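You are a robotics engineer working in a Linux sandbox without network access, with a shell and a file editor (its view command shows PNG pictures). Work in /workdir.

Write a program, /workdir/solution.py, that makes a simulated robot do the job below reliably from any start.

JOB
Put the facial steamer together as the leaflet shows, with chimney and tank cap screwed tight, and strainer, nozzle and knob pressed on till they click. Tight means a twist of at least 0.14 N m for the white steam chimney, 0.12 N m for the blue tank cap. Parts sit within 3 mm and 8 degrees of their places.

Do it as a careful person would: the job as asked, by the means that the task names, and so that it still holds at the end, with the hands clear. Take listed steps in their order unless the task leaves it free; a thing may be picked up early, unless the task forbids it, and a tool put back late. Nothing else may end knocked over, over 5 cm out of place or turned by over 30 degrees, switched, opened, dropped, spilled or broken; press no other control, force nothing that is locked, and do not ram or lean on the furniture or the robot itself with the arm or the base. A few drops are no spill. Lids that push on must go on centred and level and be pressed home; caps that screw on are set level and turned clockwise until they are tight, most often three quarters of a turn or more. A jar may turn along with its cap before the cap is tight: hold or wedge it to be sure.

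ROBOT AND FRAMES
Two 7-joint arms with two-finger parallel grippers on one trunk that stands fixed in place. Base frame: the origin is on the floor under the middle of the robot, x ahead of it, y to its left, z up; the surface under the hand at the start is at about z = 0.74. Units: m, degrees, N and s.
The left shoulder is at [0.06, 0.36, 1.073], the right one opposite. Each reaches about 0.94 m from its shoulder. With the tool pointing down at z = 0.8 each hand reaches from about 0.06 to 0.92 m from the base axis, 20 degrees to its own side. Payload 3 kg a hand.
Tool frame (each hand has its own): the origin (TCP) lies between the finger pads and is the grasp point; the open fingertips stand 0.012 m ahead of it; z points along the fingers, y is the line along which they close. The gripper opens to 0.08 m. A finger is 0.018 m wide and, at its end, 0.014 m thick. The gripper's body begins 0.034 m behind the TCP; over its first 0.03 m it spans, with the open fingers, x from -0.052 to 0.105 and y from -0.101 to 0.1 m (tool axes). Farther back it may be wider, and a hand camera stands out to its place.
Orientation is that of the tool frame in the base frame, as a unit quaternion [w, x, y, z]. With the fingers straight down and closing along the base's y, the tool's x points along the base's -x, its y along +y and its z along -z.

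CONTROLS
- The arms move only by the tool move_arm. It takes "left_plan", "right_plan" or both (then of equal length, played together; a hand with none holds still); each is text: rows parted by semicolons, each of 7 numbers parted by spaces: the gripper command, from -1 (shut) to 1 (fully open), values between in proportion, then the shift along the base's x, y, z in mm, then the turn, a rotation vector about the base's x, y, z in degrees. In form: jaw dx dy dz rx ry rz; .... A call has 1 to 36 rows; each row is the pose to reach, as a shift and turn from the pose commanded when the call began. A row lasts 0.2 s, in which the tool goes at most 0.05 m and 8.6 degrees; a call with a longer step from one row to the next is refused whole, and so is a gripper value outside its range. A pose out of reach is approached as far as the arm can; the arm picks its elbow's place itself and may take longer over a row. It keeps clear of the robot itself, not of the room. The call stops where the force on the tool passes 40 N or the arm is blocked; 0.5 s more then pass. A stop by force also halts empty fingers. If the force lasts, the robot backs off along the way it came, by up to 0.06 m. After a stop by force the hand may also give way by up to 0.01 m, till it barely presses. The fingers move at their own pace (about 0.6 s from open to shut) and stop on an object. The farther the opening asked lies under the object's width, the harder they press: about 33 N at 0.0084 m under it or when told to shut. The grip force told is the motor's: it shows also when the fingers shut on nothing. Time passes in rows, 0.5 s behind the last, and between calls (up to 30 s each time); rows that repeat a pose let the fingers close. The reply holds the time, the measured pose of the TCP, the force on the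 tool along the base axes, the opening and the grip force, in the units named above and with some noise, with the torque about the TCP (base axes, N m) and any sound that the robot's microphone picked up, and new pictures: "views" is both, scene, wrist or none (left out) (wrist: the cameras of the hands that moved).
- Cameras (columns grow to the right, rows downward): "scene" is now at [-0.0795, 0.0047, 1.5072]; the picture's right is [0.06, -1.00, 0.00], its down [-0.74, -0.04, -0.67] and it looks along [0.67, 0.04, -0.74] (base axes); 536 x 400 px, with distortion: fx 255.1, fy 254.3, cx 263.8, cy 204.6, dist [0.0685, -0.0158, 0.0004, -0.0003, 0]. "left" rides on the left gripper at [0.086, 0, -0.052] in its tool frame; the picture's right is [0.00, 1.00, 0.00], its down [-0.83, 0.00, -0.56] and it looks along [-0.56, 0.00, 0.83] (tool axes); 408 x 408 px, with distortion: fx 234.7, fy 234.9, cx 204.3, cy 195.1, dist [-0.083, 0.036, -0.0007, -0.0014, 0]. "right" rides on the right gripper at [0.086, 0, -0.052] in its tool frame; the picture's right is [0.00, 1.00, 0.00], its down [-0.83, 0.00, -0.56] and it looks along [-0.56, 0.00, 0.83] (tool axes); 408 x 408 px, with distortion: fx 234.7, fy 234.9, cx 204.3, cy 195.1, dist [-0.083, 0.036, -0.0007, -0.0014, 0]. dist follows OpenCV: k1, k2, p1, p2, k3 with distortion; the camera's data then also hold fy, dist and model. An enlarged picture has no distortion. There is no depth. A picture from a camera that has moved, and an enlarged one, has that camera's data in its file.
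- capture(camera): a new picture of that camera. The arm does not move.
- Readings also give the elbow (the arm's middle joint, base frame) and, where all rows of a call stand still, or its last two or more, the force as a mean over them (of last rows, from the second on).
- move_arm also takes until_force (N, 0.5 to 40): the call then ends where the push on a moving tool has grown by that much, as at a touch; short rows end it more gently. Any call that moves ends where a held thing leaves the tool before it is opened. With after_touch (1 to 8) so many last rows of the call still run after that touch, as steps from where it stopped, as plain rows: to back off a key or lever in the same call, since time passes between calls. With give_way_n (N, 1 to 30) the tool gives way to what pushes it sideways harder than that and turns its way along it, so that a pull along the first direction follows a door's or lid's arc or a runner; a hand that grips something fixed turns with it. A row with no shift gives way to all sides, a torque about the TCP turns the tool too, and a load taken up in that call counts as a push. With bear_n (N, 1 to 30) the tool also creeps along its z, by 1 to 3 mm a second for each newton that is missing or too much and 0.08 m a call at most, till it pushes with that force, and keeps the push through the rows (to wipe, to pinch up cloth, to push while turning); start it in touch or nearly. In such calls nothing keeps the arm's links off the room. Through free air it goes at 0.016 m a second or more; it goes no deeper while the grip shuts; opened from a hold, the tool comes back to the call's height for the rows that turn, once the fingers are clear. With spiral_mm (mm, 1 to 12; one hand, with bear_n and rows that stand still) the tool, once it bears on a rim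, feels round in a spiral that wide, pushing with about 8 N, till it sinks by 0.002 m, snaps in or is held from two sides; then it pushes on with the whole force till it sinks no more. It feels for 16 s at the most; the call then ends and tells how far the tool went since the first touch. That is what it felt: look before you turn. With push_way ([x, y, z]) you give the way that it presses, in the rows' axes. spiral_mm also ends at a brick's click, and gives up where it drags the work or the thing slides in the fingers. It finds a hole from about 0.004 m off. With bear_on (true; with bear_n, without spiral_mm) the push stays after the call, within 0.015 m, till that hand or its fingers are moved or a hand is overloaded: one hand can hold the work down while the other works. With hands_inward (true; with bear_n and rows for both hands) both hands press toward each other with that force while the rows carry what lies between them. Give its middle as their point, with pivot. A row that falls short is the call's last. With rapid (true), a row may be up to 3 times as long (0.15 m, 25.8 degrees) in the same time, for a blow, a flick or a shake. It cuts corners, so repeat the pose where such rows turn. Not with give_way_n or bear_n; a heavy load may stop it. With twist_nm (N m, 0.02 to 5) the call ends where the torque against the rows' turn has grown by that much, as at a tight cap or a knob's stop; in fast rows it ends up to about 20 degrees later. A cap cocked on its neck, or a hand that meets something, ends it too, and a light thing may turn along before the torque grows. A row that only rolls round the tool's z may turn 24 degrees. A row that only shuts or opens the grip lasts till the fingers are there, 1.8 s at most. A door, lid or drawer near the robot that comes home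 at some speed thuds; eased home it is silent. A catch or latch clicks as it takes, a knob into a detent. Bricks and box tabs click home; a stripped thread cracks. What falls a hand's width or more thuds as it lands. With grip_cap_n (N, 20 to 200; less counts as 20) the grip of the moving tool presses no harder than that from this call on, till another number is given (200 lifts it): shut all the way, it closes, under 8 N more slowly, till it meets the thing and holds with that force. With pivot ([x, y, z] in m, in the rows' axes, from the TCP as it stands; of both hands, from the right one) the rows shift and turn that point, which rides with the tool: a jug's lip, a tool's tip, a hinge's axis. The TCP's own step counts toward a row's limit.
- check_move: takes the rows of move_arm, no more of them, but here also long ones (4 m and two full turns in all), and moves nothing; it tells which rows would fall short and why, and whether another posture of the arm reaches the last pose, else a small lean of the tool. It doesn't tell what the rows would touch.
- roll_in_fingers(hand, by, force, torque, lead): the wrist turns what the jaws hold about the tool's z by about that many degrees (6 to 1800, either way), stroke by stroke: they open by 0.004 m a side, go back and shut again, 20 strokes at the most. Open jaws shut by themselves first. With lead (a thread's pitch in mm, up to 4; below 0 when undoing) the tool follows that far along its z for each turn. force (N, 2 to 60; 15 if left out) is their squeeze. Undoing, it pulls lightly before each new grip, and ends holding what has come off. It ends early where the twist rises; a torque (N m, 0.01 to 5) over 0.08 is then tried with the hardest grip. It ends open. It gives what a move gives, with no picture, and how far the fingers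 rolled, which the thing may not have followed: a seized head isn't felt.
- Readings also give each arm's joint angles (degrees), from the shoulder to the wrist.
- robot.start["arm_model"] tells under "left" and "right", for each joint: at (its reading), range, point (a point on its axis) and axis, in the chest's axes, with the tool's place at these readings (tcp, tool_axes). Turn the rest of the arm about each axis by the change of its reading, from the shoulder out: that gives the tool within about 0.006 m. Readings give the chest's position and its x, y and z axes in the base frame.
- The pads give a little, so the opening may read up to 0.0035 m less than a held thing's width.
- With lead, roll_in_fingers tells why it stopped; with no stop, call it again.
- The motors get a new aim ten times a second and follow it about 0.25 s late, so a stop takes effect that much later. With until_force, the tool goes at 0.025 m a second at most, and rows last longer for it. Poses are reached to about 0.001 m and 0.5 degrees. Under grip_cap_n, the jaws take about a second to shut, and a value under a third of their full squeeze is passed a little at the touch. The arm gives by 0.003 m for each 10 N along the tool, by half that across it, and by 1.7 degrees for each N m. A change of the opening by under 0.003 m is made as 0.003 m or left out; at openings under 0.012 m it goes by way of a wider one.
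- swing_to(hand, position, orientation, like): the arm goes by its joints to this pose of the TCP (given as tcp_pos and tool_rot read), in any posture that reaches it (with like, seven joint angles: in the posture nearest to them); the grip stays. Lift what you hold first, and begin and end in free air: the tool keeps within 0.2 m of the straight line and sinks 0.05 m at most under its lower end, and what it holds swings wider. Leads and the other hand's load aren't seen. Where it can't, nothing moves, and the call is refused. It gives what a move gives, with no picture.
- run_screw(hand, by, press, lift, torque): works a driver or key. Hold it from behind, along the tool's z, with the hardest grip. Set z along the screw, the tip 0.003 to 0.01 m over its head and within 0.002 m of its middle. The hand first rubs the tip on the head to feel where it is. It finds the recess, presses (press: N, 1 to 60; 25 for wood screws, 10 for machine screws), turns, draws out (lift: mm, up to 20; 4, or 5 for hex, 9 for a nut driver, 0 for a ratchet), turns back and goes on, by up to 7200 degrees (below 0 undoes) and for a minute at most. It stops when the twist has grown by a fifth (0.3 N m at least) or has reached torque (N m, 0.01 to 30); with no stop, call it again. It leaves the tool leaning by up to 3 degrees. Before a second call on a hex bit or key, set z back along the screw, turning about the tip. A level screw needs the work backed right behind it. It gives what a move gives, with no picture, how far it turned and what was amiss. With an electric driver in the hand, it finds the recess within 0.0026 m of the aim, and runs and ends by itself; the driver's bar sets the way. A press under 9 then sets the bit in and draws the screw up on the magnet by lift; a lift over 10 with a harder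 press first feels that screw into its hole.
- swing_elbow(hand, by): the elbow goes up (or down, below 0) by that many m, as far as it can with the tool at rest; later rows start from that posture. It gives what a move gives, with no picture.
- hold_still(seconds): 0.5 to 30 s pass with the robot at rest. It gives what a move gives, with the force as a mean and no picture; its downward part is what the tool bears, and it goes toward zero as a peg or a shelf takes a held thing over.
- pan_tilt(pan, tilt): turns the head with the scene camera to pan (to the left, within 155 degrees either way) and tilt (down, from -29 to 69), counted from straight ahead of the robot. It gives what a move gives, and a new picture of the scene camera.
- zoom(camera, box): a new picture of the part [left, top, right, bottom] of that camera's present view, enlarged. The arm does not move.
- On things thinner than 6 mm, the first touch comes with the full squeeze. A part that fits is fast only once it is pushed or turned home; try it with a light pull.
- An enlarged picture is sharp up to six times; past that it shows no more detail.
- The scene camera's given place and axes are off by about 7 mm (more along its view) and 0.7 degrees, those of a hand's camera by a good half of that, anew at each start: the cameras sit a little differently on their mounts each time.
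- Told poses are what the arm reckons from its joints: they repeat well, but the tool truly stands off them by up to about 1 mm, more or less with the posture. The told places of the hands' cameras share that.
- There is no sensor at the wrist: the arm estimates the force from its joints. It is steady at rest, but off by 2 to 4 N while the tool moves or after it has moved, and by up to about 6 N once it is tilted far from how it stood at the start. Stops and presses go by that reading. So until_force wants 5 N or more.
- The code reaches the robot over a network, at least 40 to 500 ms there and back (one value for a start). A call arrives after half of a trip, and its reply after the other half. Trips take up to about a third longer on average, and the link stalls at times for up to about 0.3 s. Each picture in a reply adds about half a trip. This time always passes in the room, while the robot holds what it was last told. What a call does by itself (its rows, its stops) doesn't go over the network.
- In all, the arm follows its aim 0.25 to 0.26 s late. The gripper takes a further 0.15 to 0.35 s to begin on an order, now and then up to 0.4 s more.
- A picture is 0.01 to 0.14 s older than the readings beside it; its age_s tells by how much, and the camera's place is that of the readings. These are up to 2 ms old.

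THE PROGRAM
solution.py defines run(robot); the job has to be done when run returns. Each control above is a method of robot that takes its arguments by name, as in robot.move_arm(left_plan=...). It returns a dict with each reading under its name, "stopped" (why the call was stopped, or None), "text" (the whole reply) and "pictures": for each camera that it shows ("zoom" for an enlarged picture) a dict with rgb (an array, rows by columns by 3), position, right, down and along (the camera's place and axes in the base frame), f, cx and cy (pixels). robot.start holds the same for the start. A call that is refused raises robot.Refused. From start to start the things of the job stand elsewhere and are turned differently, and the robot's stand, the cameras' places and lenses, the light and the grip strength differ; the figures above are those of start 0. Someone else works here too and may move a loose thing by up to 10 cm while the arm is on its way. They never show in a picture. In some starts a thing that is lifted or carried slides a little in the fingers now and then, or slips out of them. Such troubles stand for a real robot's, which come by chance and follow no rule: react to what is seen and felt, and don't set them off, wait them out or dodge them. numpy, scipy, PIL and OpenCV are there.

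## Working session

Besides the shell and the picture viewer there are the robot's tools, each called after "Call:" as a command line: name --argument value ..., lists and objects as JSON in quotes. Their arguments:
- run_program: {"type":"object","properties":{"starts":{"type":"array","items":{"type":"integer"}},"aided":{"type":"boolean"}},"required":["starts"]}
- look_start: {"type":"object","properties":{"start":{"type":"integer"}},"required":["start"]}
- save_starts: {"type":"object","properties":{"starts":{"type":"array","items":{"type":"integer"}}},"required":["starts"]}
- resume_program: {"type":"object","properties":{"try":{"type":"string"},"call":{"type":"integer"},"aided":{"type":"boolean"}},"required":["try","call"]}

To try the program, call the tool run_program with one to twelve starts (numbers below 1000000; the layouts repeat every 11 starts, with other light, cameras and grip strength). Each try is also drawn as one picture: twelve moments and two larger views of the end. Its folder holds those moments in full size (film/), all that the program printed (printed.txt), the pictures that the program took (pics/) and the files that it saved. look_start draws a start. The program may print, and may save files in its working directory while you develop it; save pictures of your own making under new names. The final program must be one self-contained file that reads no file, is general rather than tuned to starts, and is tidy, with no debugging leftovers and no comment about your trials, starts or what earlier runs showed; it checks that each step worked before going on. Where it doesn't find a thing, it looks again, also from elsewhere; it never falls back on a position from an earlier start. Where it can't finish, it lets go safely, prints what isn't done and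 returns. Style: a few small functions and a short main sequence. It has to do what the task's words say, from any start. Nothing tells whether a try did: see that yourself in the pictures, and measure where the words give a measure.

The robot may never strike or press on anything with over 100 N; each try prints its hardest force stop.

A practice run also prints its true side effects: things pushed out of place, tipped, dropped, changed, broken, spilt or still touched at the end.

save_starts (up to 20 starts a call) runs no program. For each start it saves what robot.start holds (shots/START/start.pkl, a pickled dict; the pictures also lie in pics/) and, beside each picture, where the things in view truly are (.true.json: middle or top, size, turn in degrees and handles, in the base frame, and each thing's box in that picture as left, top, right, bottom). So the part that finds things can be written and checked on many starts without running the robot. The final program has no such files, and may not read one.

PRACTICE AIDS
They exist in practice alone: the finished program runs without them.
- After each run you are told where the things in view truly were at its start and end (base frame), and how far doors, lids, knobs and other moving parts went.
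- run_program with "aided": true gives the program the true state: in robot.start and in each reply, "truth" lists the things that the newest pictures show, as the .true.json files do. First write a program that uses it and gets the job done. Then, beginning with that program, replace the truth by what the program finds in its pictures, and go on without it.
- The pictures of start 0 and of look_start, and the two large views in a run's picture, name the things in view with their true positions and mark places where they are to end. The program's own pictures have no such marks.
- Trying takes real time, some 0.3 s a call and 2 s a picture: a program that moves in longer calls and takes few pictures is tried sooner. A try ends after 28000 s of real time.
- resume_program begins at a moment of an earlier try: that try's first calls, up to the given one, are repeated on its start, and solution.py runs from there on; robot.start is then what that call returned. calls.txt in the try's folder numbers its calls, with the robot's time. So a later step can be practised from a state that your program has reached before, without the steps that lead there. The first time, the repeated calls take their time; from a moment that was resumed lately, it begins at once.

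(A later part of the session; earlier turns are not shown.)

View /workdir/runs/013_start22/film.png

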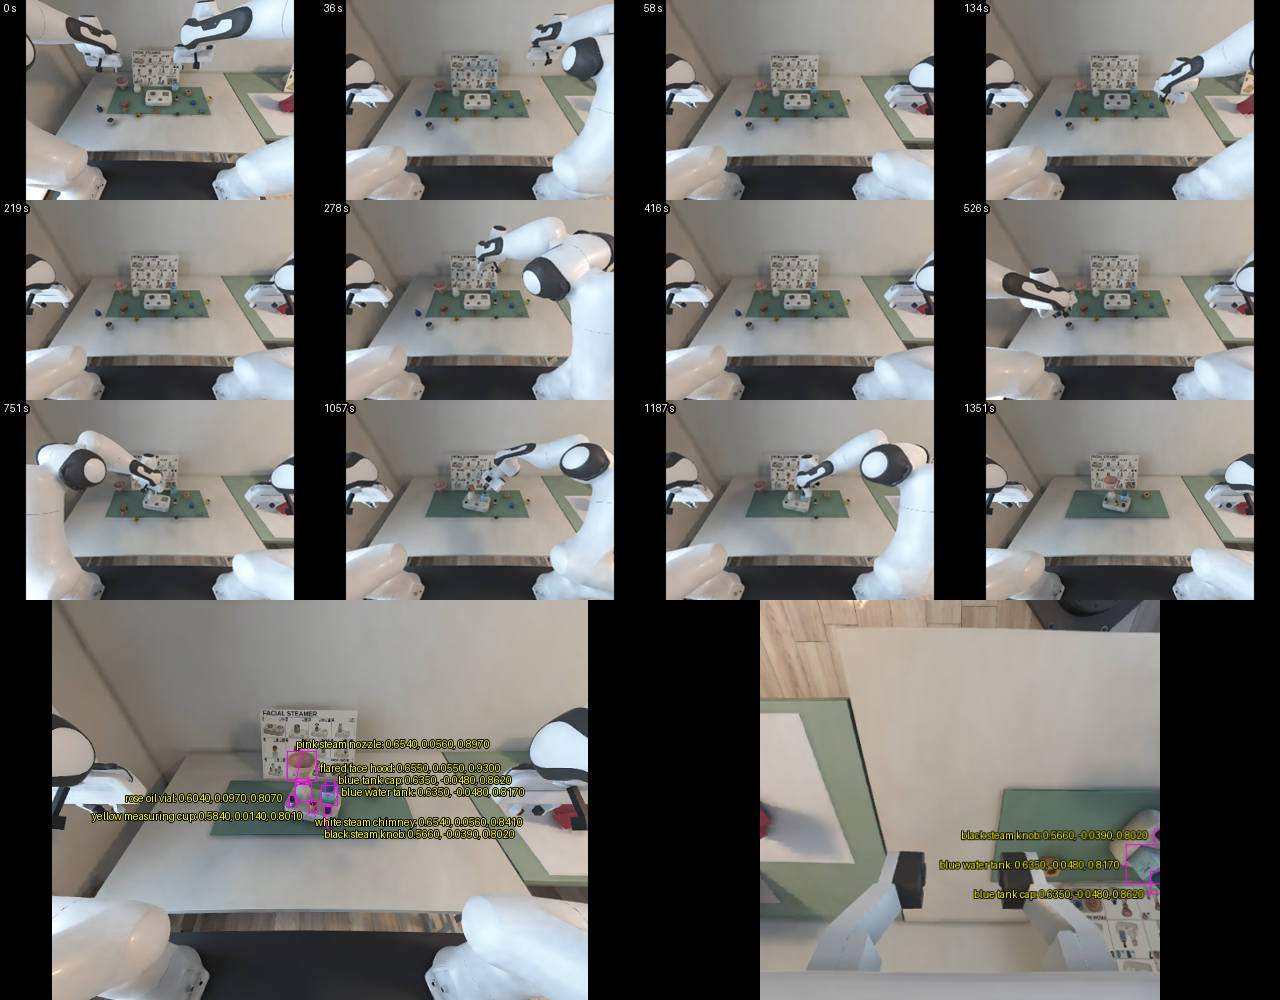

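```bash
cd /workdir && cat build.sh && cat src/a_geometry.py src/b_models.py
```

```text
#!/bin/bash
cd /workdir; cat src/[a-z]_*.py "$@" > solution.py; python3 -m py_compile solution.py
"""Assembles the facial steamer in the order of its leaflet.

Every part is found by matching its outline in the hand cameras' pictures, picked with a grasp that
is planned clear of its neighbours, stood up or handed over where needed, and fitted by feel.
Lengths are in mm, angles in degrees, poses are 4x4 matrices.
"""
import re
from copy import copy
from dataclasses import dataclass
from functools import cached_property, lru_cache
from itertools import combinations

import cv2
import numpy as np
from scipy.ndimage import maximum_filter1d
from scipy.spatial.transform import Rotation


# ---------------------------------------------------------------- poses

inverse = np.linalg.inv


def frame(rotation, place=(0, 0, 0)):
    pose = np.eye(4)
    pose[:3, :3], pose[:3, 3] = rotation, place
    return pose


def shift(x, y, z):
    return frame(np.eye(3), (x, y, z))


def turn(x=0, y=0, z=0):
    return frame(cv2.Rodrigues(np.radians([x, y, z], dtype=float))[0])


def nudge(step):
    """The pose for three shifts and a rotation vector."""
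    return shift(*step[:3]) @ turn(*step[3:6])


def grid(*steps):
    """Every point with one coordinate from each of the sequences."""
    return np.stack(np.meshgrid(*steps, indexing="ij"), -1).reshape(-1, len(steps))


def carry(pose, points):
    """Points taken through a pose, or through each of a stack of poses."""
    return np.atleast_2d(points) @ np.swapaxes(pose[..., :3, :3], -1, -2) + pose[..., None, :3, 3]


def length(vectors):
    return np.sqrt(np.einsum("...i,...i", vectors, vectors))


def unit(vectors):
    return vectors / (length(vectors)[..., None] + 1e-9)


def tilt_of(pose):
    """Angle between a pose's z axis and the vertical."""
    return np.degrees(np.arccos(np.clip(pose[..., 2, 2], -1, 1)))


def bearing(vector):
    return np.degrees(np.arctan2(vector[1], vector[0]))


def levelled(pose):
    return shift(*pose[:3, 3]) @ turn(z=bearing(pose[:, 0]))


def apart(one, other):
    """How far two poses differ, a degree counting as half a millimetre."""
    step = inverse(one) @ other
    return max(length(step[:3, 3]), np.degrees(Rotation.from_matrix(step[:3, :3]).magnitude()) / 2)


def between(here, there, pace, turning):
    """Poses along the straight line to another, no farther apart than the pace and the turning."""
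    way = (there - here)[:3, 3]
    twist = Rotation.from_matrix(here[:3, :3].T @ there[:3, :3]).as_rotvec(degrees=True)
    count = int(max(length(way) / pace, length(twist) / turning)) + 1
    return [shift(*way * share) @ here @ turn(*twist * share) for share in np.arange(1, count + 1) / count]


DOWN = turn(y=180)
SPINS = np.array([turn(z=angle) for angle in range(360)])


# ---------------------------------------------------------------- shapes

class Piece:
    """A profile of (radius, height) points swept round a rectangle, or round a point."""

    def __init__(self, profile, at=(0, 0, 0), core=(0, 0), hollow=False):
        self.profile = np.array(profile, float)
        self.at, self.core, self.hollow = np.array(at, float), np.array(core, float), hollow

    @cached_property
    def field(self):
        """A table of signed distances from the profile, with its origin and its cell size."""
        low, high = self.profile.min(0) - 12, self.profile.max(0) + 12
        cell = max(high - low) / 240
        radii, heights = (np.arange(a, b, cell) for a, b in zip(low, high))
        spots = grid(radii, heights)
        outline = np.where(self.profile * (1, 0) + (0, 1) == 0, -1e3, self.profile)
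        gap, inside = np.inf, False
        for a, b in zip(outline, np.roll(outline, -1, 0)):
            along = np.clip((spots - a) @ (b - a) / ((b - a) @ (b - a) + 1e-9), 0, 1)
            gap = np.minimum(gap, length(spots - a - along[:, None] * (b - a)))
            if a[1] != b[1]:
                crossing = a[0] + (spots[:, 1] - a[1]) * (b[0] - a[0]) / (b[1] - a[1])
                inside ^= ((a[1] > spots[:, 1]) != (b[1] > spots[:, 1])) & (spots[:, 0] < crossing)
        return np.where(inside, -gap, gap).astype(np.float32).reshape(len(radii), -1), low, cell

    def moved(self, way):
        piece = copy(self)
        piece.at = self.at + way
        return piece

    def distance(self, points):
        table, low, cell = self.field
        x, y = (np.maximum(abs(points[..., i] - self.at[i]) - self.core[i], 0) for i in (0, 1))
        row, column = (np.sqrt(x * x + y * y) - low[0]) / cell, (points[..., 2] - self.at[2] - low[1]) / cell
        i, j = np.minimum(row, len(table) - 1), np.clip(column, 0, table.shape[1] - 1)
        return table[(i + .5).astype(int), (j + .5).astype(int)] + cell * np.maximum(row - i, abs(column - j))

    def skin(self, spacing):
        """Points all over the surface."""
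        def steps(a, b):
            return np.linspace(a, b, int(np.ceil(np.max(np.abs(b - a)) / spacing)) + 1)
        outline = np.unique(np.vstack([steps(*pair) for pair in zip(self.profile, self.profile[1:])]), axis=0)
        faces = grid(*(steps(-half, half) for half in self.core), self.profile[self.profile[:, 0] == 0, 1])
        return np.vstack([faces + self.at] + [self.loop(r, z, spacing)[0] for r, z in outline if r > 0])

    def loop(self, radius, height, spacing):
        """Points and directions along the line that one profile point sweeps."""
        count = 4 * int(np.ceil(np.pi * radius / 2 / spacing))
        angle = (np.arange(count) + .5) * 2 * np.pi / count
        outward = np.c_[np.cos(angle), np.sin(angle)]
        places, normals = [np.sign(outward) * self.core + radius * outward], [outward]
        for normal in np.array([(1, 0), (0, 1), (-1, 0), (0, -1)]):
            half = self.core @ abs(normal[::-1])
            steps = np.arange(spacing / 2 - half, half, spacing)[:, None]
            places.append(normal * (self.core + radius) + steps * normal[::-1])
            normals.append(normal + 0 * steps)
        places, normals = np.vstack(places), np.vstack(normals)
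        level = np.zeros(len(places))
        return np.c_[places, level + height] + self.at, np.c_[-normals[:, 1], normals[:, 0], level]

    def limbs(self, eye, spacing):
        """Points and directions along the lines where the curved walls turn away from the eye."""
        corners = {(x * self.core[0], y * self.core[1]) for x in (-1, 1) for y in (-1, 1)}
        for (r0, z0), (r1, z1) in zip(self.profile, self.profile[1:]):
            if z1 - z0 < max(2, spacing / 2) or self.hollow:
                continue
            for corner in corners:
                seen = eye - self.at - (*corner, 0)
                cosine = (r0 + (r1 - r0) / (z1 - z0) * (seen[2] - z0)) / (np.hypot(*seen[:2]) + 1e-9)
                for side in (-1, 1) if abs(cosine) < 1 else ():
                    angle = np.arctan2(seen[1], seen[0]) + side * np.arccos(cosine)
                    outward = np.array([np.cos(angle), np.sin(angle)])
                    if min(outward * corner) >= 0:
                        a, b = np.r_[corner + r0 * outward, z0], np.r_[corner + r1 * outward, z1]
                        count = int(np.ceil(length(b - a) / spacing))
                        steps = (np.arange(count)[:, None] + .5) / count
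                        yield a + steps * (b - a) + self.at, unit(b - a) + 0 * steps

    def edges(self, eye, spacing):
        sides = unit(np.diff(self.profile, axis=0, prepend=self.profile[-1:], append=self.profile[:1]))
        sharp = (sides[:-1] * sides[1:]).sum(1) < .9
        loops = [self.loop(r, z, spacing) for r, z in self.profile[sharp] if r > 0]
        return loops + list(self.limbs(eye, spacing))


class Solid:
    """Pieces joined, with the hollow ones cut out."""

    def __init__(self, *pieces):
        self.pieces = pieces
        full = [p for p in pieces if not p.hollow]
        self.low = np.min([p.at + np.r_[-p.core - p.profile[:, 0].max(), p.profile[:, 1].min()] for p in full], 0)
        self.high = np.max([p.at + np.r_[p.core + p.profile[:, 0].max(), p.profile[:, 1].max()] for p in full], 0)
        self.middle, self.reach = (self.low + self.high) / 2, length(self.high - self.low) / 2
        self.round = not any(piece.core.any() for piece in pieces)

    def distance(self, points):
        gap = np.inf
        for piece in self.pieces:
            gap = np.maximum(gap, -piece.distance(points)) if piece.hollow else np.minimum(gap, piece.distance(points))
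        return gap

    def hides(self, points, eye, margin=-.3):
        """For each point, whether this solid stands between it and the eye."""
        way = unit(eye - points)
        faces = (np.array([self.low - 2, self.high + 2])[:, None] - points) / (way + 1e-9)
        enter, leave = np.maximum(faces.min(0).max(1), .8), faces.max(0).min(1)
        hidden, live = np.zeros(len(points), bool), np.flatnonzero(enter < leave)
        while len(live):
            gaps = self.distance(points[live, None] + (enter[live, None] + (0, 1.5, 3))[..., None] * way[live, None])
            hidden[live] = gaps.min(1) < margin
            enter[live] += 3 + np.maximum(.8 * gaps[:, -1], 1.5)
            live = live[~hidden[live] & (enter[live] < leave[live])]
        return hidden

    def edges(self, eye, spacing, within=None):
        """Points, directions and weights along the edges that the eye sees; outlines weigh most."""
        points, ways = map(np.vstack, zip(*(line for piece in self.pieces for line in piece.edges(eye, spacing))))
        seen = (abs(self.distance(points)) < .6) & (within(points) if within else True)
        seen[seen] = ~self.hides(points[seen], eye)
        points, ways = points[seen], ways[seen]
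        outline = self.distance(points + 2.5 * unit(points - eye)) > -.25
        return points, ways, np.where(outline, 1, .4)

    @lru_cache(64)
    def skin(self, spacing):
        return np.vstack([piece.skin(spacing) for piece in self.pieces if not piece.hollow])

    @lru_cache(2000)
    def sketch(self, polar, azimuth):
        """A few edge points, their directions and a few face points, as seen from that direction."""
        eye = self.middle + (turn(z=azimuth) @ turn(y=polar))[:3, 2] * 12 * self.reach
        points, ways, weights = self.edges(eye, self.reach / 8)
        chosen = np.searchsorted(np.cumsum(weights), (np.arange(40) + .5) / 40 * weights.sum())
        faces = self.skin(self.reach / 4)
        faces = faces[~self.hides(faces, eye, .2)]
        inner = self.middle + .85 * (faces[np.linspace(0, len(faces) - 1, 16).astype(int)] - self.middle)
        return points[chosen], ways[chosen], inner


def box(x, y, z, corner=.5):
    """A block that spans the given ranges."""
    core = (x[1] - x[0]) / 2 - corner, (y[1] - y[0]) / 2 - corner
    return Piece([(0, z[0]), (corner, z[0]), (corner, z[1]), (0, z[1])], (np.mean(x), np.mean(y), 0), core)


def post(x, y, radius, top):
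    return Piece([(0, -2), (radius, -2), (radius, top), (0, top)], (x, y, 0))


def pocket(x, y, radius, floor, top=-1.1, core=0):
    profile = [(0, floor), (radius, floor), (radius, top), (radius + 3, top + 2), (0, top + 2)]
    return Piece(profile, (x, y, 0), (core, core), hollow=True)


def turned(*profile):
    return Solid(Piece(profile))


# ---------------------------------------------------------------- the steamer

# The base's frame lies in the middle of its top, x away from its label. Its faces are drawn at the foot
# of their chamfers, as that is where the edges show.
WELL, SQUARE, PIN, BIG_POCKET, SMALL_POCKET = (16, 47), (26, -58), (-43, -68), (-41, -12), (-43, 73)
BASE = Solid(Piece([(0, -45), (28, -45), (28, -1.1), (0, -1.1)], core=(41.9, 76.9)),
             post(*WELL, 27.2, 11.3), post(*PIN, 3, 8), pocket(*WELL, 22.6, -23, top=11.3),
             pocket(*SQUARE, 1, -18.3, core=24.5), pocket(*BIG_POCKET, 16.6, -13), pocket(*SMALL_POCKET, 12.5, -12))

# The board's frame is that of the base as it first stands.
TABLE_HEIGHT, TABLE_LEVEL = 740, -53
BOARD = Solid(box((-145, 165), (-390, 390), (TABLE_LEVEL, -45), corner=2))
BLOCK = Solid(box((50.3, 89.7), (-270.2, -230.8), (-45, -11), corner=2), pocket(70, -250.5, 11.4, -40, top=-11.5))

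# The leaflet leans back behind the board; its printed panels help to tell where its edges are.
LEAFLET = Solid(box((0, 306), (-210, 210), (-1, 0)),
                *(box((9, 273), (y, y + 100.5), (0, .1)) for y in (-201, 100.5)))


@dataclass(eq=False)
class Part:
    """A loose part, drawn with its foot at the origin and its axis along z."""
    name: str
    solid: Solid
    colour: tuple       # logarithms of red / green, blue / green and brightness, against white
    seat: tuple         # where its foot belongs in the base's frame
    holds: tuple        # where the pads may close: height, width and distance from the axis
    guide: float = 0    # how far above its seat it is guided well enough to be let go
    lying: float = 90   # its tilt when it lies on its side
    fastening: str = ""
    twist: float = 0    # N m at which it is tight
    reversible: bool = False
    pose = None         # where it was last seen, while it is loose
    state = "loose"     # or "hemmed" in by what is to be mounted; then "seated", and "done" once it is fast
    clicked = False

    @property
    def middle(self):
        return carry(self.pose, self.solid.middle)[0]

    @property
    def proud(self):
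        """How far above its seat it comes to rest before it is fastened."""
        return {"screw": 4.3, "click": 1.5, "": 0}[self.fastening]


def make_parts():
    """The parts in the order of the leaflet."""
    tank = Solid(Piece([(0, 0), (2, 0), (3, 1), (3, 72.2), (2, 73.2), (0, 73.2)], core=(22, 22)),
                 Piece([(11, 72), (13.5, 72), (13.5, 88.4), (12.9, 89), (12, 89), (11, 88)]))
    return [
        Part("steel boiler cup", turned((0, 0), (21, 0), (22, 1), (22, 48.4), (19, 48.4), (19, 3.5), (0, 3.5)),
             (-.04, .04, -.7), (*WELL, -25), ((44, 44, 0), (34, 44, 0)), guide=20),
        Part("blue scale filter", turned((0, 0), (16.8, 0), (17.8, 1), (17.8, 30), (7, 30), (7, 61.3), (6, 62.3), (0, 62.3)),
             (-.42, .36, -.8), (*WELL, -21.5), ((53, 14, 0),), guide=15),
        Part("orange seal ring", turned((22.6, .6), (26.8, .6), (26.8, 7.3), (22.6, 7.3)),
             (.49, -.45, -.7), (*WELL, 12), ((7, 5, 24.4),), guide=12, lying=0, reversible=True),
        Part("white steam chimney", turned((27.4, 0), (31, 0), (31, 29), (21, 55), (21, 85.2), (18, 85.2), (18, 94.4),
                                           (17.2, 95.2), (15.7, 95.2), (14.7, 94.2), (14.7, 55), (27.4, 28)),
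             (0, 0, 0), (*WELL, .5), ((73, 42, 0), (14, 62, 0)), lying=100, fastening="screw", twist=.14),
        Part("gold aroma basket", turned((0, 0), (13.4, 0), (14.4, 1), (14.4, 18), (17.6, 18), (17.6, 26.1), (16.7, 27),
                                         (12.2, 27), (11, 25.8), (11, 3), (0, 3)),
             (.22, -.9, -1), (*WELL, 77.5), ((24.5, 35.2, 0), (22, 35.2, 0)), guide=10, lying=79),
        Part("red aroma stone", turned((0, 0), (8.2, 0), (10.2, 2), (10.2, 32.5), (8.2, 34.5), (0, 34.5)),
             (.46, -.11, -.6), (*WELL, 80.5), ((30, 20.4, 0), (25, 20.4, 0), (15, 20.4, 0)), guide=15, reversible=True),
        Part("pink steam nozzle", turned((18.4, 0), (26, 0), (26, 10), (21.8, 10), (21.8, 35.3), (20.8, 36.3), (0, 36.3),
                                         (0, 33), (18.4, 33)),
             (.29, -.14, -.5), (*WELL, 86), ((25, 43.6, 0),), lying=99, fastening="click"),
        Part("blue water tank", tank, (-.23, .13, -.2), (*SQUARE, -20.3), ((63, 50, 0),)),
        Part("grey tank strainer", turned((0, 0), (9.8, 0), (10.8, 1), (10.8, 26), (13.5, 26), (13.5, 33.3), (12.5, 34.3),
                                          (8.9, 34.3), (6.9, 32.3), (6.9, 3), (0, 3)),
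             (-.04, .06, -.55), (*SQUARE, 42.7), ((32.5, 27, 0), (29.5, 27, 0)), guide=12, lying=84, fastening="click"),
        Part("blue tank cap", turned((14.4, 0), (18, 0), (18, 26.2), (17, 27.2), (0, 27.2), (0, 24), (14.4, 24)),
             (-.47, .33, -.65), (*SQUARE, 56), ((18, 36, 0),), fastening="screw", twist=.12),
        Part("black steam knob", turned((3.4, 0), (14, 0), (14, 16.4), (13, 17.4), (0, 17.4), (0, 10), (3.4, 10)),
             (0, 0, -1.1), (*PIN, 0), ((10, 28, 0), (13, 28, 0)), fastening="click"),
        Part("yellow measuring cup", turned((0, 0), (15, 0), (16, 1), (16, 39.7), (15.2, 40.5), (13.7, 40.5), (12.9, 39.7),
                                            (12.9, 3), (0, 3)),
             (.05, -.52, -.35), (*BIG_POCKET, -14), ((31, 32, 0),), guide=5),
        Part("rose oil vial", turned((0, 0), (11, 0), (12, 1), (12, 37), (8.4, 39.8), (8.4, 55.3), (7.4, 56.3), (0, 56.3)),
             (.03, -.03, -1.05), (*SMALL_POCKET, -14), ((50, 16.8, 0),), guide=5),
        Part("flared face hood", turned((22.6, 0), (25.6, 0), (25.6, 22), (52, 66), (52, 82), (48.9, 82), (48.9, 67), (22.6, 23)),
             (.27, -.04, -.55), (*WELL, 96), ((75, 3.1, 50.5), (10, 51.2, 0)), guide=10, lying=68),
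    ]


# ---------------------------------------------------------------- the gripper, in the tool's frame

FINGER = Solid(box((-9, 9), (-12, 6), (0, 13.5), corner=5), box((-9, 9), (-5, 6), (0, 13.5)),
               box((-10, 10), (6, 14), (5, 21)), box((-11, 11), (14, 34), (10, 27)))  # its z lies across the pad
SHUT_PADS = Solid(box((8.8, 9), (-8.27, 8.27), (-6, 9.3), corner=.1), box((-9, 9), (-6.9, 6.9), (-6, -5.8), corner=.1))
FINGER_COLOUR = (-.05, .06, .24)
PALM = Solid(box((-21, 21), (-102, 102), (-100, -34), corner=8))
FITTINGS = Solid(box((-52, -20), (-17, 17), (-100, -45)), box((62, 106), (-18, 18), (-90, -35)),
                 box((20, 62), (-18, 18), (-100, -45)), Piece([(0, -290), (50, -290), (50, -100), (33, -75)]))
CLEAR_SIGHT = turn(y=-22)[:3, 2]  # the camera's line of sight that passes ahead of the fingers
BODY = np.vstack([PALM.skin(10), FITTINGS.skin(10)])
WRIST = turned((0, -72), (40, -60), (66, -28), (72, 0), (0, 0)).skin(20)


def finger_places(opening):
    return [turn(z=side) @ shift(0, opening / 2, 0) @ turn(x=-90) for side in (0, 180)]


def fingers(opening):
    return np.vstack([carry(place, FINGER.skin(4.5)) for place in finger_places(opening)])
```

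```bash
cd /workdir && cat src/c_vision.py src/d_search.py src/e_arm.py
```

```text
# ---------------------------------------------------------------- fitting outlines to pictures

SURE, LIKELY = .6, .42  # shares of a thing's edges that are found in pictures
FAR_BLURS, NEAR_BLURS = (5, 4, 3, 2, 1.5, 1.2), (4, 3, 2, 1.5, 1, .7, .5)


class View:
    """A picture, with the pose of its camera and the things that may hide others in it."""

    def __init__(self, picture, mount_error=np.eye(4), white=0):
        self.rgb, self.focal = picture["rgb"], picture["f"]
        self.centre = np.array([picture["cx"], picture["cy"]])
        axes = Rotation.from_matrix(np.c_[picture["right"], picture["down"], picture["along"]]).as_matrix()
        self.told = frame(axes, np.array(picture["position"]) * 1000)
        self.camera, self.screens, self.white = self.told @ mount_error, [], white

    def shrunk(self, factor):
        small = copy(self)
        small.rgb = cv2.resize(self.rgb, None, fx=factor, fy=factor, interpolation=cv2.INTER_AREA)
        small.focal, small.centre = self.focal * factor, (self.centre + .5) * factor - .5
        return small

    def smooth(self):
        return cv2.GaussianBlur(self.rgb.astype(np.float32), (0, 0), .8)

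    def pixels(self, points, pose=np.eye(4)):
        """Where points of a thing at that pose show in the picture."""
        seen = carry(inverse(self.camera) @ pose, points)
        return seen[..., :2] / np.maximum(seen[..., 2:], 1) * self.focal + self.centre

    def shows(self, pixels, border=3):
        return ((pixels > border) & (pixels < np.array(self.rgb.shape[1::-1]) - 1 - border)).all(-1)

    def scale(self, place):
        """Pixels to a millimetre at that place."""
        return self.focal / max((place - self.camera[:3, 3]) @ self.camera[:3, 2], 1)

    def edges(self, solid, pose, others=()):
        """The solid's edge points that this picture shows, with their normals in it and weights."""
        eye = self.camera[:3, 3]
        spacing = max(6 / self.scale(carry(pose, solid.middle)[0]), solid.reach / 50)
        points, ways, weights = solid.edges(carry(inverse(pose), eye)[0], spacing,
                                            lambda points: self.shows(self.pixels(points, pose)))
        pixels, seen = self.pixels(points, pose), np.ones(len(points), bool)
        for other, place in [*self.screens, *others]:
            back = inverse(place)
            seen[seen] = ~other.hides(carry(back @ pose, points[seen]), carry(back, eye)[0], .3)
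        along = unit(self.pixels(points + .1 * ways, pose) - pixels)
        return points[seen], along[seen, ::-1] * (1, -1), weights[seen]


def steps_across(image, pixels, normals, reach):
    """Offsets and strengths (0 to 1) of the colour steps along each point's normal."""
    offsets = np.arange(-reach - 2, reach + 3)
    line = pixels[:, None] + offsets[:, None] * normals[:, None]
    spots = [(line + side * normals[:, None, ::-1] * (1, -1)).astype(np.float32) for side in (-2, 0, 2)]
    colour = sum(cv2.remap(image, spot, None, cv2.INTER_LINEAR, borderMode=cv2.BORDER_REPLICATE) for spot in spots) / 3
    step = length(colour[:, 2:] - colour[:, :-2])
    before, here, after = step[:, :-2], step[:, 1:-1], step[:, 2:]
    peak = (here >= before) & (here > after)
    exact = offsets[2:-2] + peak * .5 * (before - after) / np.minimum(before - 2 * here + after, -1e-6)
    faint = 3 + .03 * colour[:, 2:-2].mean(-1)
    return exact, peak * here ** 2 / (here ** 2 + faint ** 2)


def fit(solid, start, pivot, views, spread, blurs, others):
    """The pose that lays the solid's edges on the pictures', and the share of its edges found there.

    It may shift and turn about the pivot by about the spread; each blur is the slack (mm) of one round.
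    """
    values, prior, share = np.zeros(6), np.diag(1 / (np.square(spread) + 1e-6)), 0
    images, rest = [view.smooth() for view in views], inverse(pivot) @ start
    for blur in blurs:
        pose, *probes = (pivot @ nudge(values + probe) @ rest for probe in .01 * np.eye(7, 6, -1))
        sights = []
        for view, image in zip(views, images):
            points, normals, weights = view.edges(solid, pose, others)
            if len(points) > 5:
                pixels = view.pixels(points, pose)
                slack = max(blur * view.scale(carry(pose, solid.middle)[0]), .8)
                slopes = ((view.pixels(points, np.array(probes)) - pixels) * normals).sum(-1).T / .01
                sights.append((slopes, weights, slack, *steps_across(image, pixels, normals, int(3 * slack))))
        step = np.zeros(6)
        for _ in range(4):
            matrix, pull, found, total = prior.copy(), -prior @ values, 0, 1e-9
            for slopes, weights, slack, offsets, strengths in sights:
                belief = strengths * np.exp(-.5 * ((offsets - (slopes @ step)[:, None]) / slack) ** 2)
                trust = weights / (belief.sum(1) + .25) / slack ** 2
                matrix += slopes.T @ (slopes * (trust * belief.sum(1))[:, None])
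                pull += slopes.T @ (trust * (belief * offsets).sum(1))
                found, total = found + weights @ belief.max(1), total + weights.sum()
            step, share = np.linalg.solve(matrix, pull), found / total
        values += step
    return pivot @ nudge(values) @ rest, share


def settle(solid, starts, views, spread, blurs, others=(), pivot=None, enough=1):
    """The best fit from any of the starts, or the first good enough; by default about level axes in the middle."""
    best = starts[0], 0
    for start in starts:
        about = shift(*carry(start, solid.middle)[0]) if pivot is None else pivot
        best = max(best, fit(solid, start, about, views, spread, blurs, others), key=lambda found: found[1])
        if best[1] > enough:
            break
    return best


# ---------------------------------------------------------------- searching pictures

def sample(image, pixels, *layer):
    """The picture's values at these pixels, or at its rim for those beyond."""
    u, v = (np.clip(pixels[..., i] + .5, 0, image.shape[1 - i] - 1).astype(int) for i in (0, 1))
    return image[(v, u, *layer)]


def edge_maps(view):
    """For eight directions, how near each pixel is to an edge that runs that way."""
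    image = view.smooth()
    across, down = (cv2.Sobel(image, cv2.CV_32F, *order, scale=.25) for order in ((1, 0), (0, 1)))
    xx, yy, xy = (across * across).sum(-1), (down * down).sum(-1), (across * down).sum(-1)
    strength, way = (xx + yy) / (xx + yy + (6 + .06 * image.mean(-1)) ** 2), np.arctan2(-2 * xy, yy - xx)
    maps = [cv2.GaussianBlur(cv2.dilate(strength * np.maximum(np.cos(way - step * np.pi / 4), 0) ** 2, np.ones((3, 3))),
                             (0, 0), 1.5) for step in range(8)]
    return np.stack(maps, -1)


def tints(rgb):
    """Logarithms of red / green, blue / green and brightness."""
    red, green, blue = np.moveaxis(np.log(rgb + np.float32(6)), -1, 0)
    return np.stack([red - green, blue - green, (red + green + blue) / 3], -1)


def colour_map(view, colour, others):
    """How much each pixel has that colour, from 0 to 1; those that show other things count little."""
    free = np.ones(view.rgb.shape[:2], np.float32)
    for solid, pose in [*view.screens, *others]:
        pixels = view.pixels(solid.skin(solid.reach / 4), pose)
        cv2.fillConvexPoly(free, cv2.convexHull(pixels.clip(-5e3, 5e3).astype(np.int32)), .15)
    off, hue = tints(view.rgb) - np.float32(view.white + np.array(colour)), np.float32(colour[:2])
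    paler = off[..., :2] @ hue / (hue @ hue + .1)
    error = (length(off[..., :2] - paler[..., None] * hue) / .09) ** 2 + (paler / .25) ** 2 + (off[..., 2] / .45) ** 2
    return free / (1 + error / 2)


def promise_map(edges, colours):
    """How much the surroundings of each pixel have the colour, and edges that run every way."""
    busy = cv2.blur(edges[..., :4] + edges[..., 4:], (45, 45))
    return np.sqrt(np.maximum(np.sort(busy, -1)[..., :2].mean(-1), 0)) * cv2.blur(colours, (35, 35))


def rough_scores(view, edges, colours, solid, poses):
    """How well a picture's edges and its colours match the solid at each pose."""
    eye = unit(carry(inverse(poses), view.camera[:3, 3])[:, 0] - solid.middle)
    polar, azimuth = np.degrees(np.arccos(eye[:, 2])), bearing(eye.T)
    if solid.round:
        poses, azimuth = poses @ SPINS[azimuth.astype(int)], 0 * azimuth
    keys, scores = (polar / 12).round() * 100 + (azimuth / 15).round() % 24, np.zeros((len(poses), 2))
    for key in np.unique(keys):
        group = poses[keys == key]
        points, ways, faces = solid.sketch(key // 100 * 12, key % 100 * 15)
        pixels = view.pixels(points, group)
        way = (bearing((view.pixels(points + ways, group) - pixels).T).T / 22.5).round().astype(int)
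        along, athwart = (sample(edges, pixels, (way + step) % 8).mean(1) for step in (0, 4))
        scores[keys == key] = np.c_[along - .7 * athwart, sample(colours, view.pixels(faces, group)).mean(1)]
    return scores


def best_views(views, solid, place, count):
    """Those of the pictures that show all round a place, the most central first."""
    def margin(view):
        pixel = view.pixels(place[None])[0]
        return min(*pixel, *(view.rgb.shape[1::-1] - pixel)) - .4 * solid.reach * view.scale(place)
    return [view for view in sorted(views, key=margin, reverse=True)[:count] if margin(view) > 0]


def search(solid, colour, views, ground, attitudes, others=(), breadth=500):
    """A few likely poses and their scores, for a solid that rests on the ground in one of the attitudes."""
    lattice, sights = ground.lattice(min(solid.reach / 6, 12)), []
    middles = lattice.reshape(-1, 3) + (0, 0, solid.middle[2] - solid.low[2])
    promise, count = np.zeros(len(middles)), np.full(len(middles), .2)
    for view in views:
        seen = view.shows(view.pixels(middles), 12)
        if seen.any():
            view = view.shrunk(min(26 / solid.reach / view.scale(np.median(middles[seen], 0)), 1))
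            maps = edge_maps(view), colour_map(view, colour, others)
            promise[seen] += sample(promise_map(*maps), view.pixels(middles[seen])) ** .5
            count += seen
            sights.append((view, [layer.astype(np.float16) for layer in maps], seen))
    promise = (promise / count).reshape(lattice.shape[:2])
    chosen = np.argsort(-promise * (promise / (cv2.dilate(promise, np.ones((11, 11))) + 1e-9)) ** 4, None)[:breadth]
    poses = np.stack([ground.rest(solid, attitude, middles[chosen]) for attitude in attitudes], 1)
    scores = np.zeros((*poses.shape[:2], 2))
    for view, maps, seen in sights:
        found = rough_scores(view, *maps, solid, poses[seen[chosen]].reshape(-1, 4, 4))
        scores[seen[chosen]] += found.reshape(-1, len(attitudes), 2)
    return distinct(solid, poses.reshape(-1, 4, 4), (scores / count[chosen, None, None]).prod(-1).ravel())


def distinct(solid, poses, scores):
    """The four best poses that differ in place or attitude, with their scores."""
    middles = carry(poses, solid.middle)[:, 0]
    for _ in range(4):
        best = scores.argmax()
        yield poses[best], max(scores[best], 0)
        near = length(middles - middles[best]) < solid.reach * .7
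        scores[near] *= np.where(poses[near, :3, 2] @ poses[best, :3, 2] > .8, 0, .8)


# ---------------------------------------------------------------- the arms

class Setback(Exception):
    """A step didn't go as planned."""


class Chain:
    """An arm's joints: where they put the tool, and which angles reach a pose."""

    EASY = np.array([0, 20, 0, 100, 0, 60, -45])

    def __init__(self, model, chest):
        self.zero, limits = np.array(model["at"]), np.array(model["range"])
        self.least, self.most = limits[:, 0] + (8, 8, 8, 32, 8, 8, 12), limits[:, 1] - (8, 8, 8, 8, 8, 8, 12)
        self.points = carry(chest, np.array(model["point"]) * 1000)
        self.axes = unit(np.array(model["axis"])) @ chest[:3, :3].T
        self.tool = chest @ frame(np.transpose(model["tool_axes"]), np.array(model["tcp"]) * 1000)

    def forward(self, joints):
        """For each row of angles: the tool's pose, and a point on and the direction of every joint's axis."""
        pose, points, axes = np.eye(4) + np.zeros((len(joints), 1, 1)), [], []
        for point, axis, angle in zip(self.points, self.axes, np.radians(joints - self.zero).T):
            points.append(pose[:, :3, :3] @ point + pose[:, :3, 3])
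            axes.append(pose[:, :3, :3] @ axis)
            twist = frame(np.cross(np.eye(3), axis), np.cross(point, axis)) - np.diag([0, 0, 0, 1])
            pose = pose @ (np.eye(4) + np.sin(angle)[:, None, None] * twist
                           + (1 - np.cos(angle))[:, None, None] * (twist @ twist))
        return pose @ self.tool, np.stack(points, 1), np.stack(axes, 1)

    def solve(self, poses, joints, rounds=25):
        """Angles near the given ones that reach each pose, and whether they do."""
        for left in range(rounds, -1, -1):
            tool, points, axes = self.forward(joints)
            twist = Rotation.from_matrix(poses[:, :3, :3] @ tool[:, :3, :3].swapaxes(1, 2)).as_rotvec()
            error = np.c_[(poses - tool)[:, :3, 3] / 300, twist]
            if not left:
                return joints, length(error) < .006
            slopes = np.concatenate([np.cross(axes, tool[:, None, :3, 3] - points) / 300, axes], 2)
            slopes *= np.where((joints <= self.least) | (joints >= self.most), .2 + .8 * (left % 2), 1)[..., None]
            ease = np.radians(self.EASY - joints) * (0, 0, .25, 0, .03, 0, 0) * (left > 5)
            error = error / np.maximum(length(error) / .7, 1)[:, None] - (ease[:, None] @ slopes)[:, 0]
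            step = slopes @ np.linalg.solve(slopes.swapaxes(1, 2) @ slopes + .002 * np.eye(6), error[..., None])
            joints = np.clip(joints + np.degrees(step[..., 0] + ease), self.least, self.most)

    def postures(self, poses):
        """Easy angles for each pose, and whether they reach it."""
        heading = bearing((poses[:, :3, 3] - self.points[0]).T)
        joints = self.EASY + np.outer(heading * self.axes[0, 2], np.eye(7)[0])
        across = self.forward(joints)[0][:, :3, :2].swapaxes(1, 2) @ poses[:, :3, :2]
        roll = bearing([across[:, 0, 0] + across[:, 1, 1], across[:, 1, 0] - across[:, 0, 1]])
        joints[:, 6] += roll * (self.axes[6] @ self.tool[:3, 2])
        return self.solve(poses, np.clip(joints, self.least, self.most))


class Arm:
    """One arm with its gripper and its camera."""

    def __init__(self, robot, side):
        start = robot.start
        self.robot, self.side, self.lens = robot, side, start["pictures"][side]
        chest = frame(np.transpose(start["chest axes"]), np.array(start["chest position"]) * 1000)
        self.chain = Chain(start["arm_model"][side], chest)
        self.clicked = False
        self.note(start)
        self.mount, self.mount_error, self.white = inverse(self.pose) @ View(self.lens).told, np.eye(4), 0
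        self.home = shift(*self.chain.points[0] * (1, 1.3, 1) + (260, 0, 0)) @ DOWN
        self.opening, self.load, self.grasp = 80, None, None

    def note(self, reply):
        def read(name):
            return np.array(reply[f"{self.side}_{name}"])
        self.pose = frame(Rotation.from_quat(np.roll(read("tool_rot"), -1)).as_matrix(), read("tcp_pos") * 1000)
        self.joints, self.width = read("joint angles"), read("width") * 1000
        self.stopped, self.text = reply.get("stopped") or "", reply.get("text", "")
        self.clicked |= bool(re.search("heard:.*(snap|click)", self.text))

    def control(self, name, **arguments):
        """Runs one of the robot's own routines with this hand."""
        self.note(getattr(self.robot, name)(hand=self.side, **arguments))

    def swing(self, pose, joints):
        turning = np.roll(Rotation.from_matrix(pose[:3, :3]).as_quat(), 1)
        self.control("swing_to", position=(pose[:3, 3] / 1000).tolist(), orientation=turning.tolist(), like=joints.tolist())

    def play(self, rows, **options):
        """Takes the tool through poses, one to a row. False if it was stopped."""
        origin = self.pose
        for batch in np.array_split(rows, (len(rows) + 35) // 36):
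            turns = Rotation.from_matrix(batch[:, :3, :3] @ origin[:3, :3].T).as_rotvec(degrees=True)
            table = np.c_[np.full(len(batch), self.opening / 40 - 1), (batch - origin)[:, :3, 3], turns]
            plan = ";".join(" ".join(f"{value:.3f}" for value in row) for row in table)
            self.note(self.robot.move_arm(**{f"{self.side}_plan": plan}, **options))
            if self.load and self.width < self.grasp.width / 3:
                self.load = None
                raise Setback("it slipped out of the fingers")
            if self.stopped or apart(self.pose, batch[-1]) > 15:
                break
            origin = batch[-1]
        return not self.stopped

    def move(self, *poses, pace=45, **options):
        """Takes the tool along straight lines through the poses, at a pace in mm a row."""
        lines = [between(here, there, pace, min(pace, 8.2)) for here, there in zip((self.pose, *poses), poses)]
        return self.play(sum(lines, []) + [poses[-1]] * 2, **options)

    def grip(self, opening):
        self.opening = min(opening, 80)
        self.play([self.pose])

    def shape(self):
        """Points all over the hand and what it holds, in the tool's frame."""
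        load = [carry(inverse(self.grasp.pose), self.load.solid.skin(6))] if self.load else []
        return np.vstack([BODY, fingers(self.width), fingers(max(self.opening, self.width)), *load])

    def look(self, place, span):
        """An enlarged picture of that many mm round a place."""
        seen = carry(inverse(self.pose @ self.mount @ self.mount_error), place)[0]
        flat, size = np.clip(seen[:2] / max(seen[2], 1), -1, 1), len(self.lens["rgb"])
        bend = np.polyval([*self.lens["dist"][1::-1], 1], flat @ flat)
        half = np.clip(self.lens["f"] * span / max(seen[2], 1), size / 6, size) // 2
        middle = np.clip(flat * bend * self.lens["f"] + (self.lens["cx"], self.lens["cy"]), half, size - half).round()
        reply = self.robot.zoom(camera=self.side, box=np.r_[middle - half, middle + half].astype(int).tolist())
        view = View(reply["pictures"]["zoom"], self.mount_error, self.white)
        self.pose = view.told @ inverse(self.mount)
        view.screens = [(FINGER, self.pose @ place) for place in finger_places(self.width)]
        return view
```

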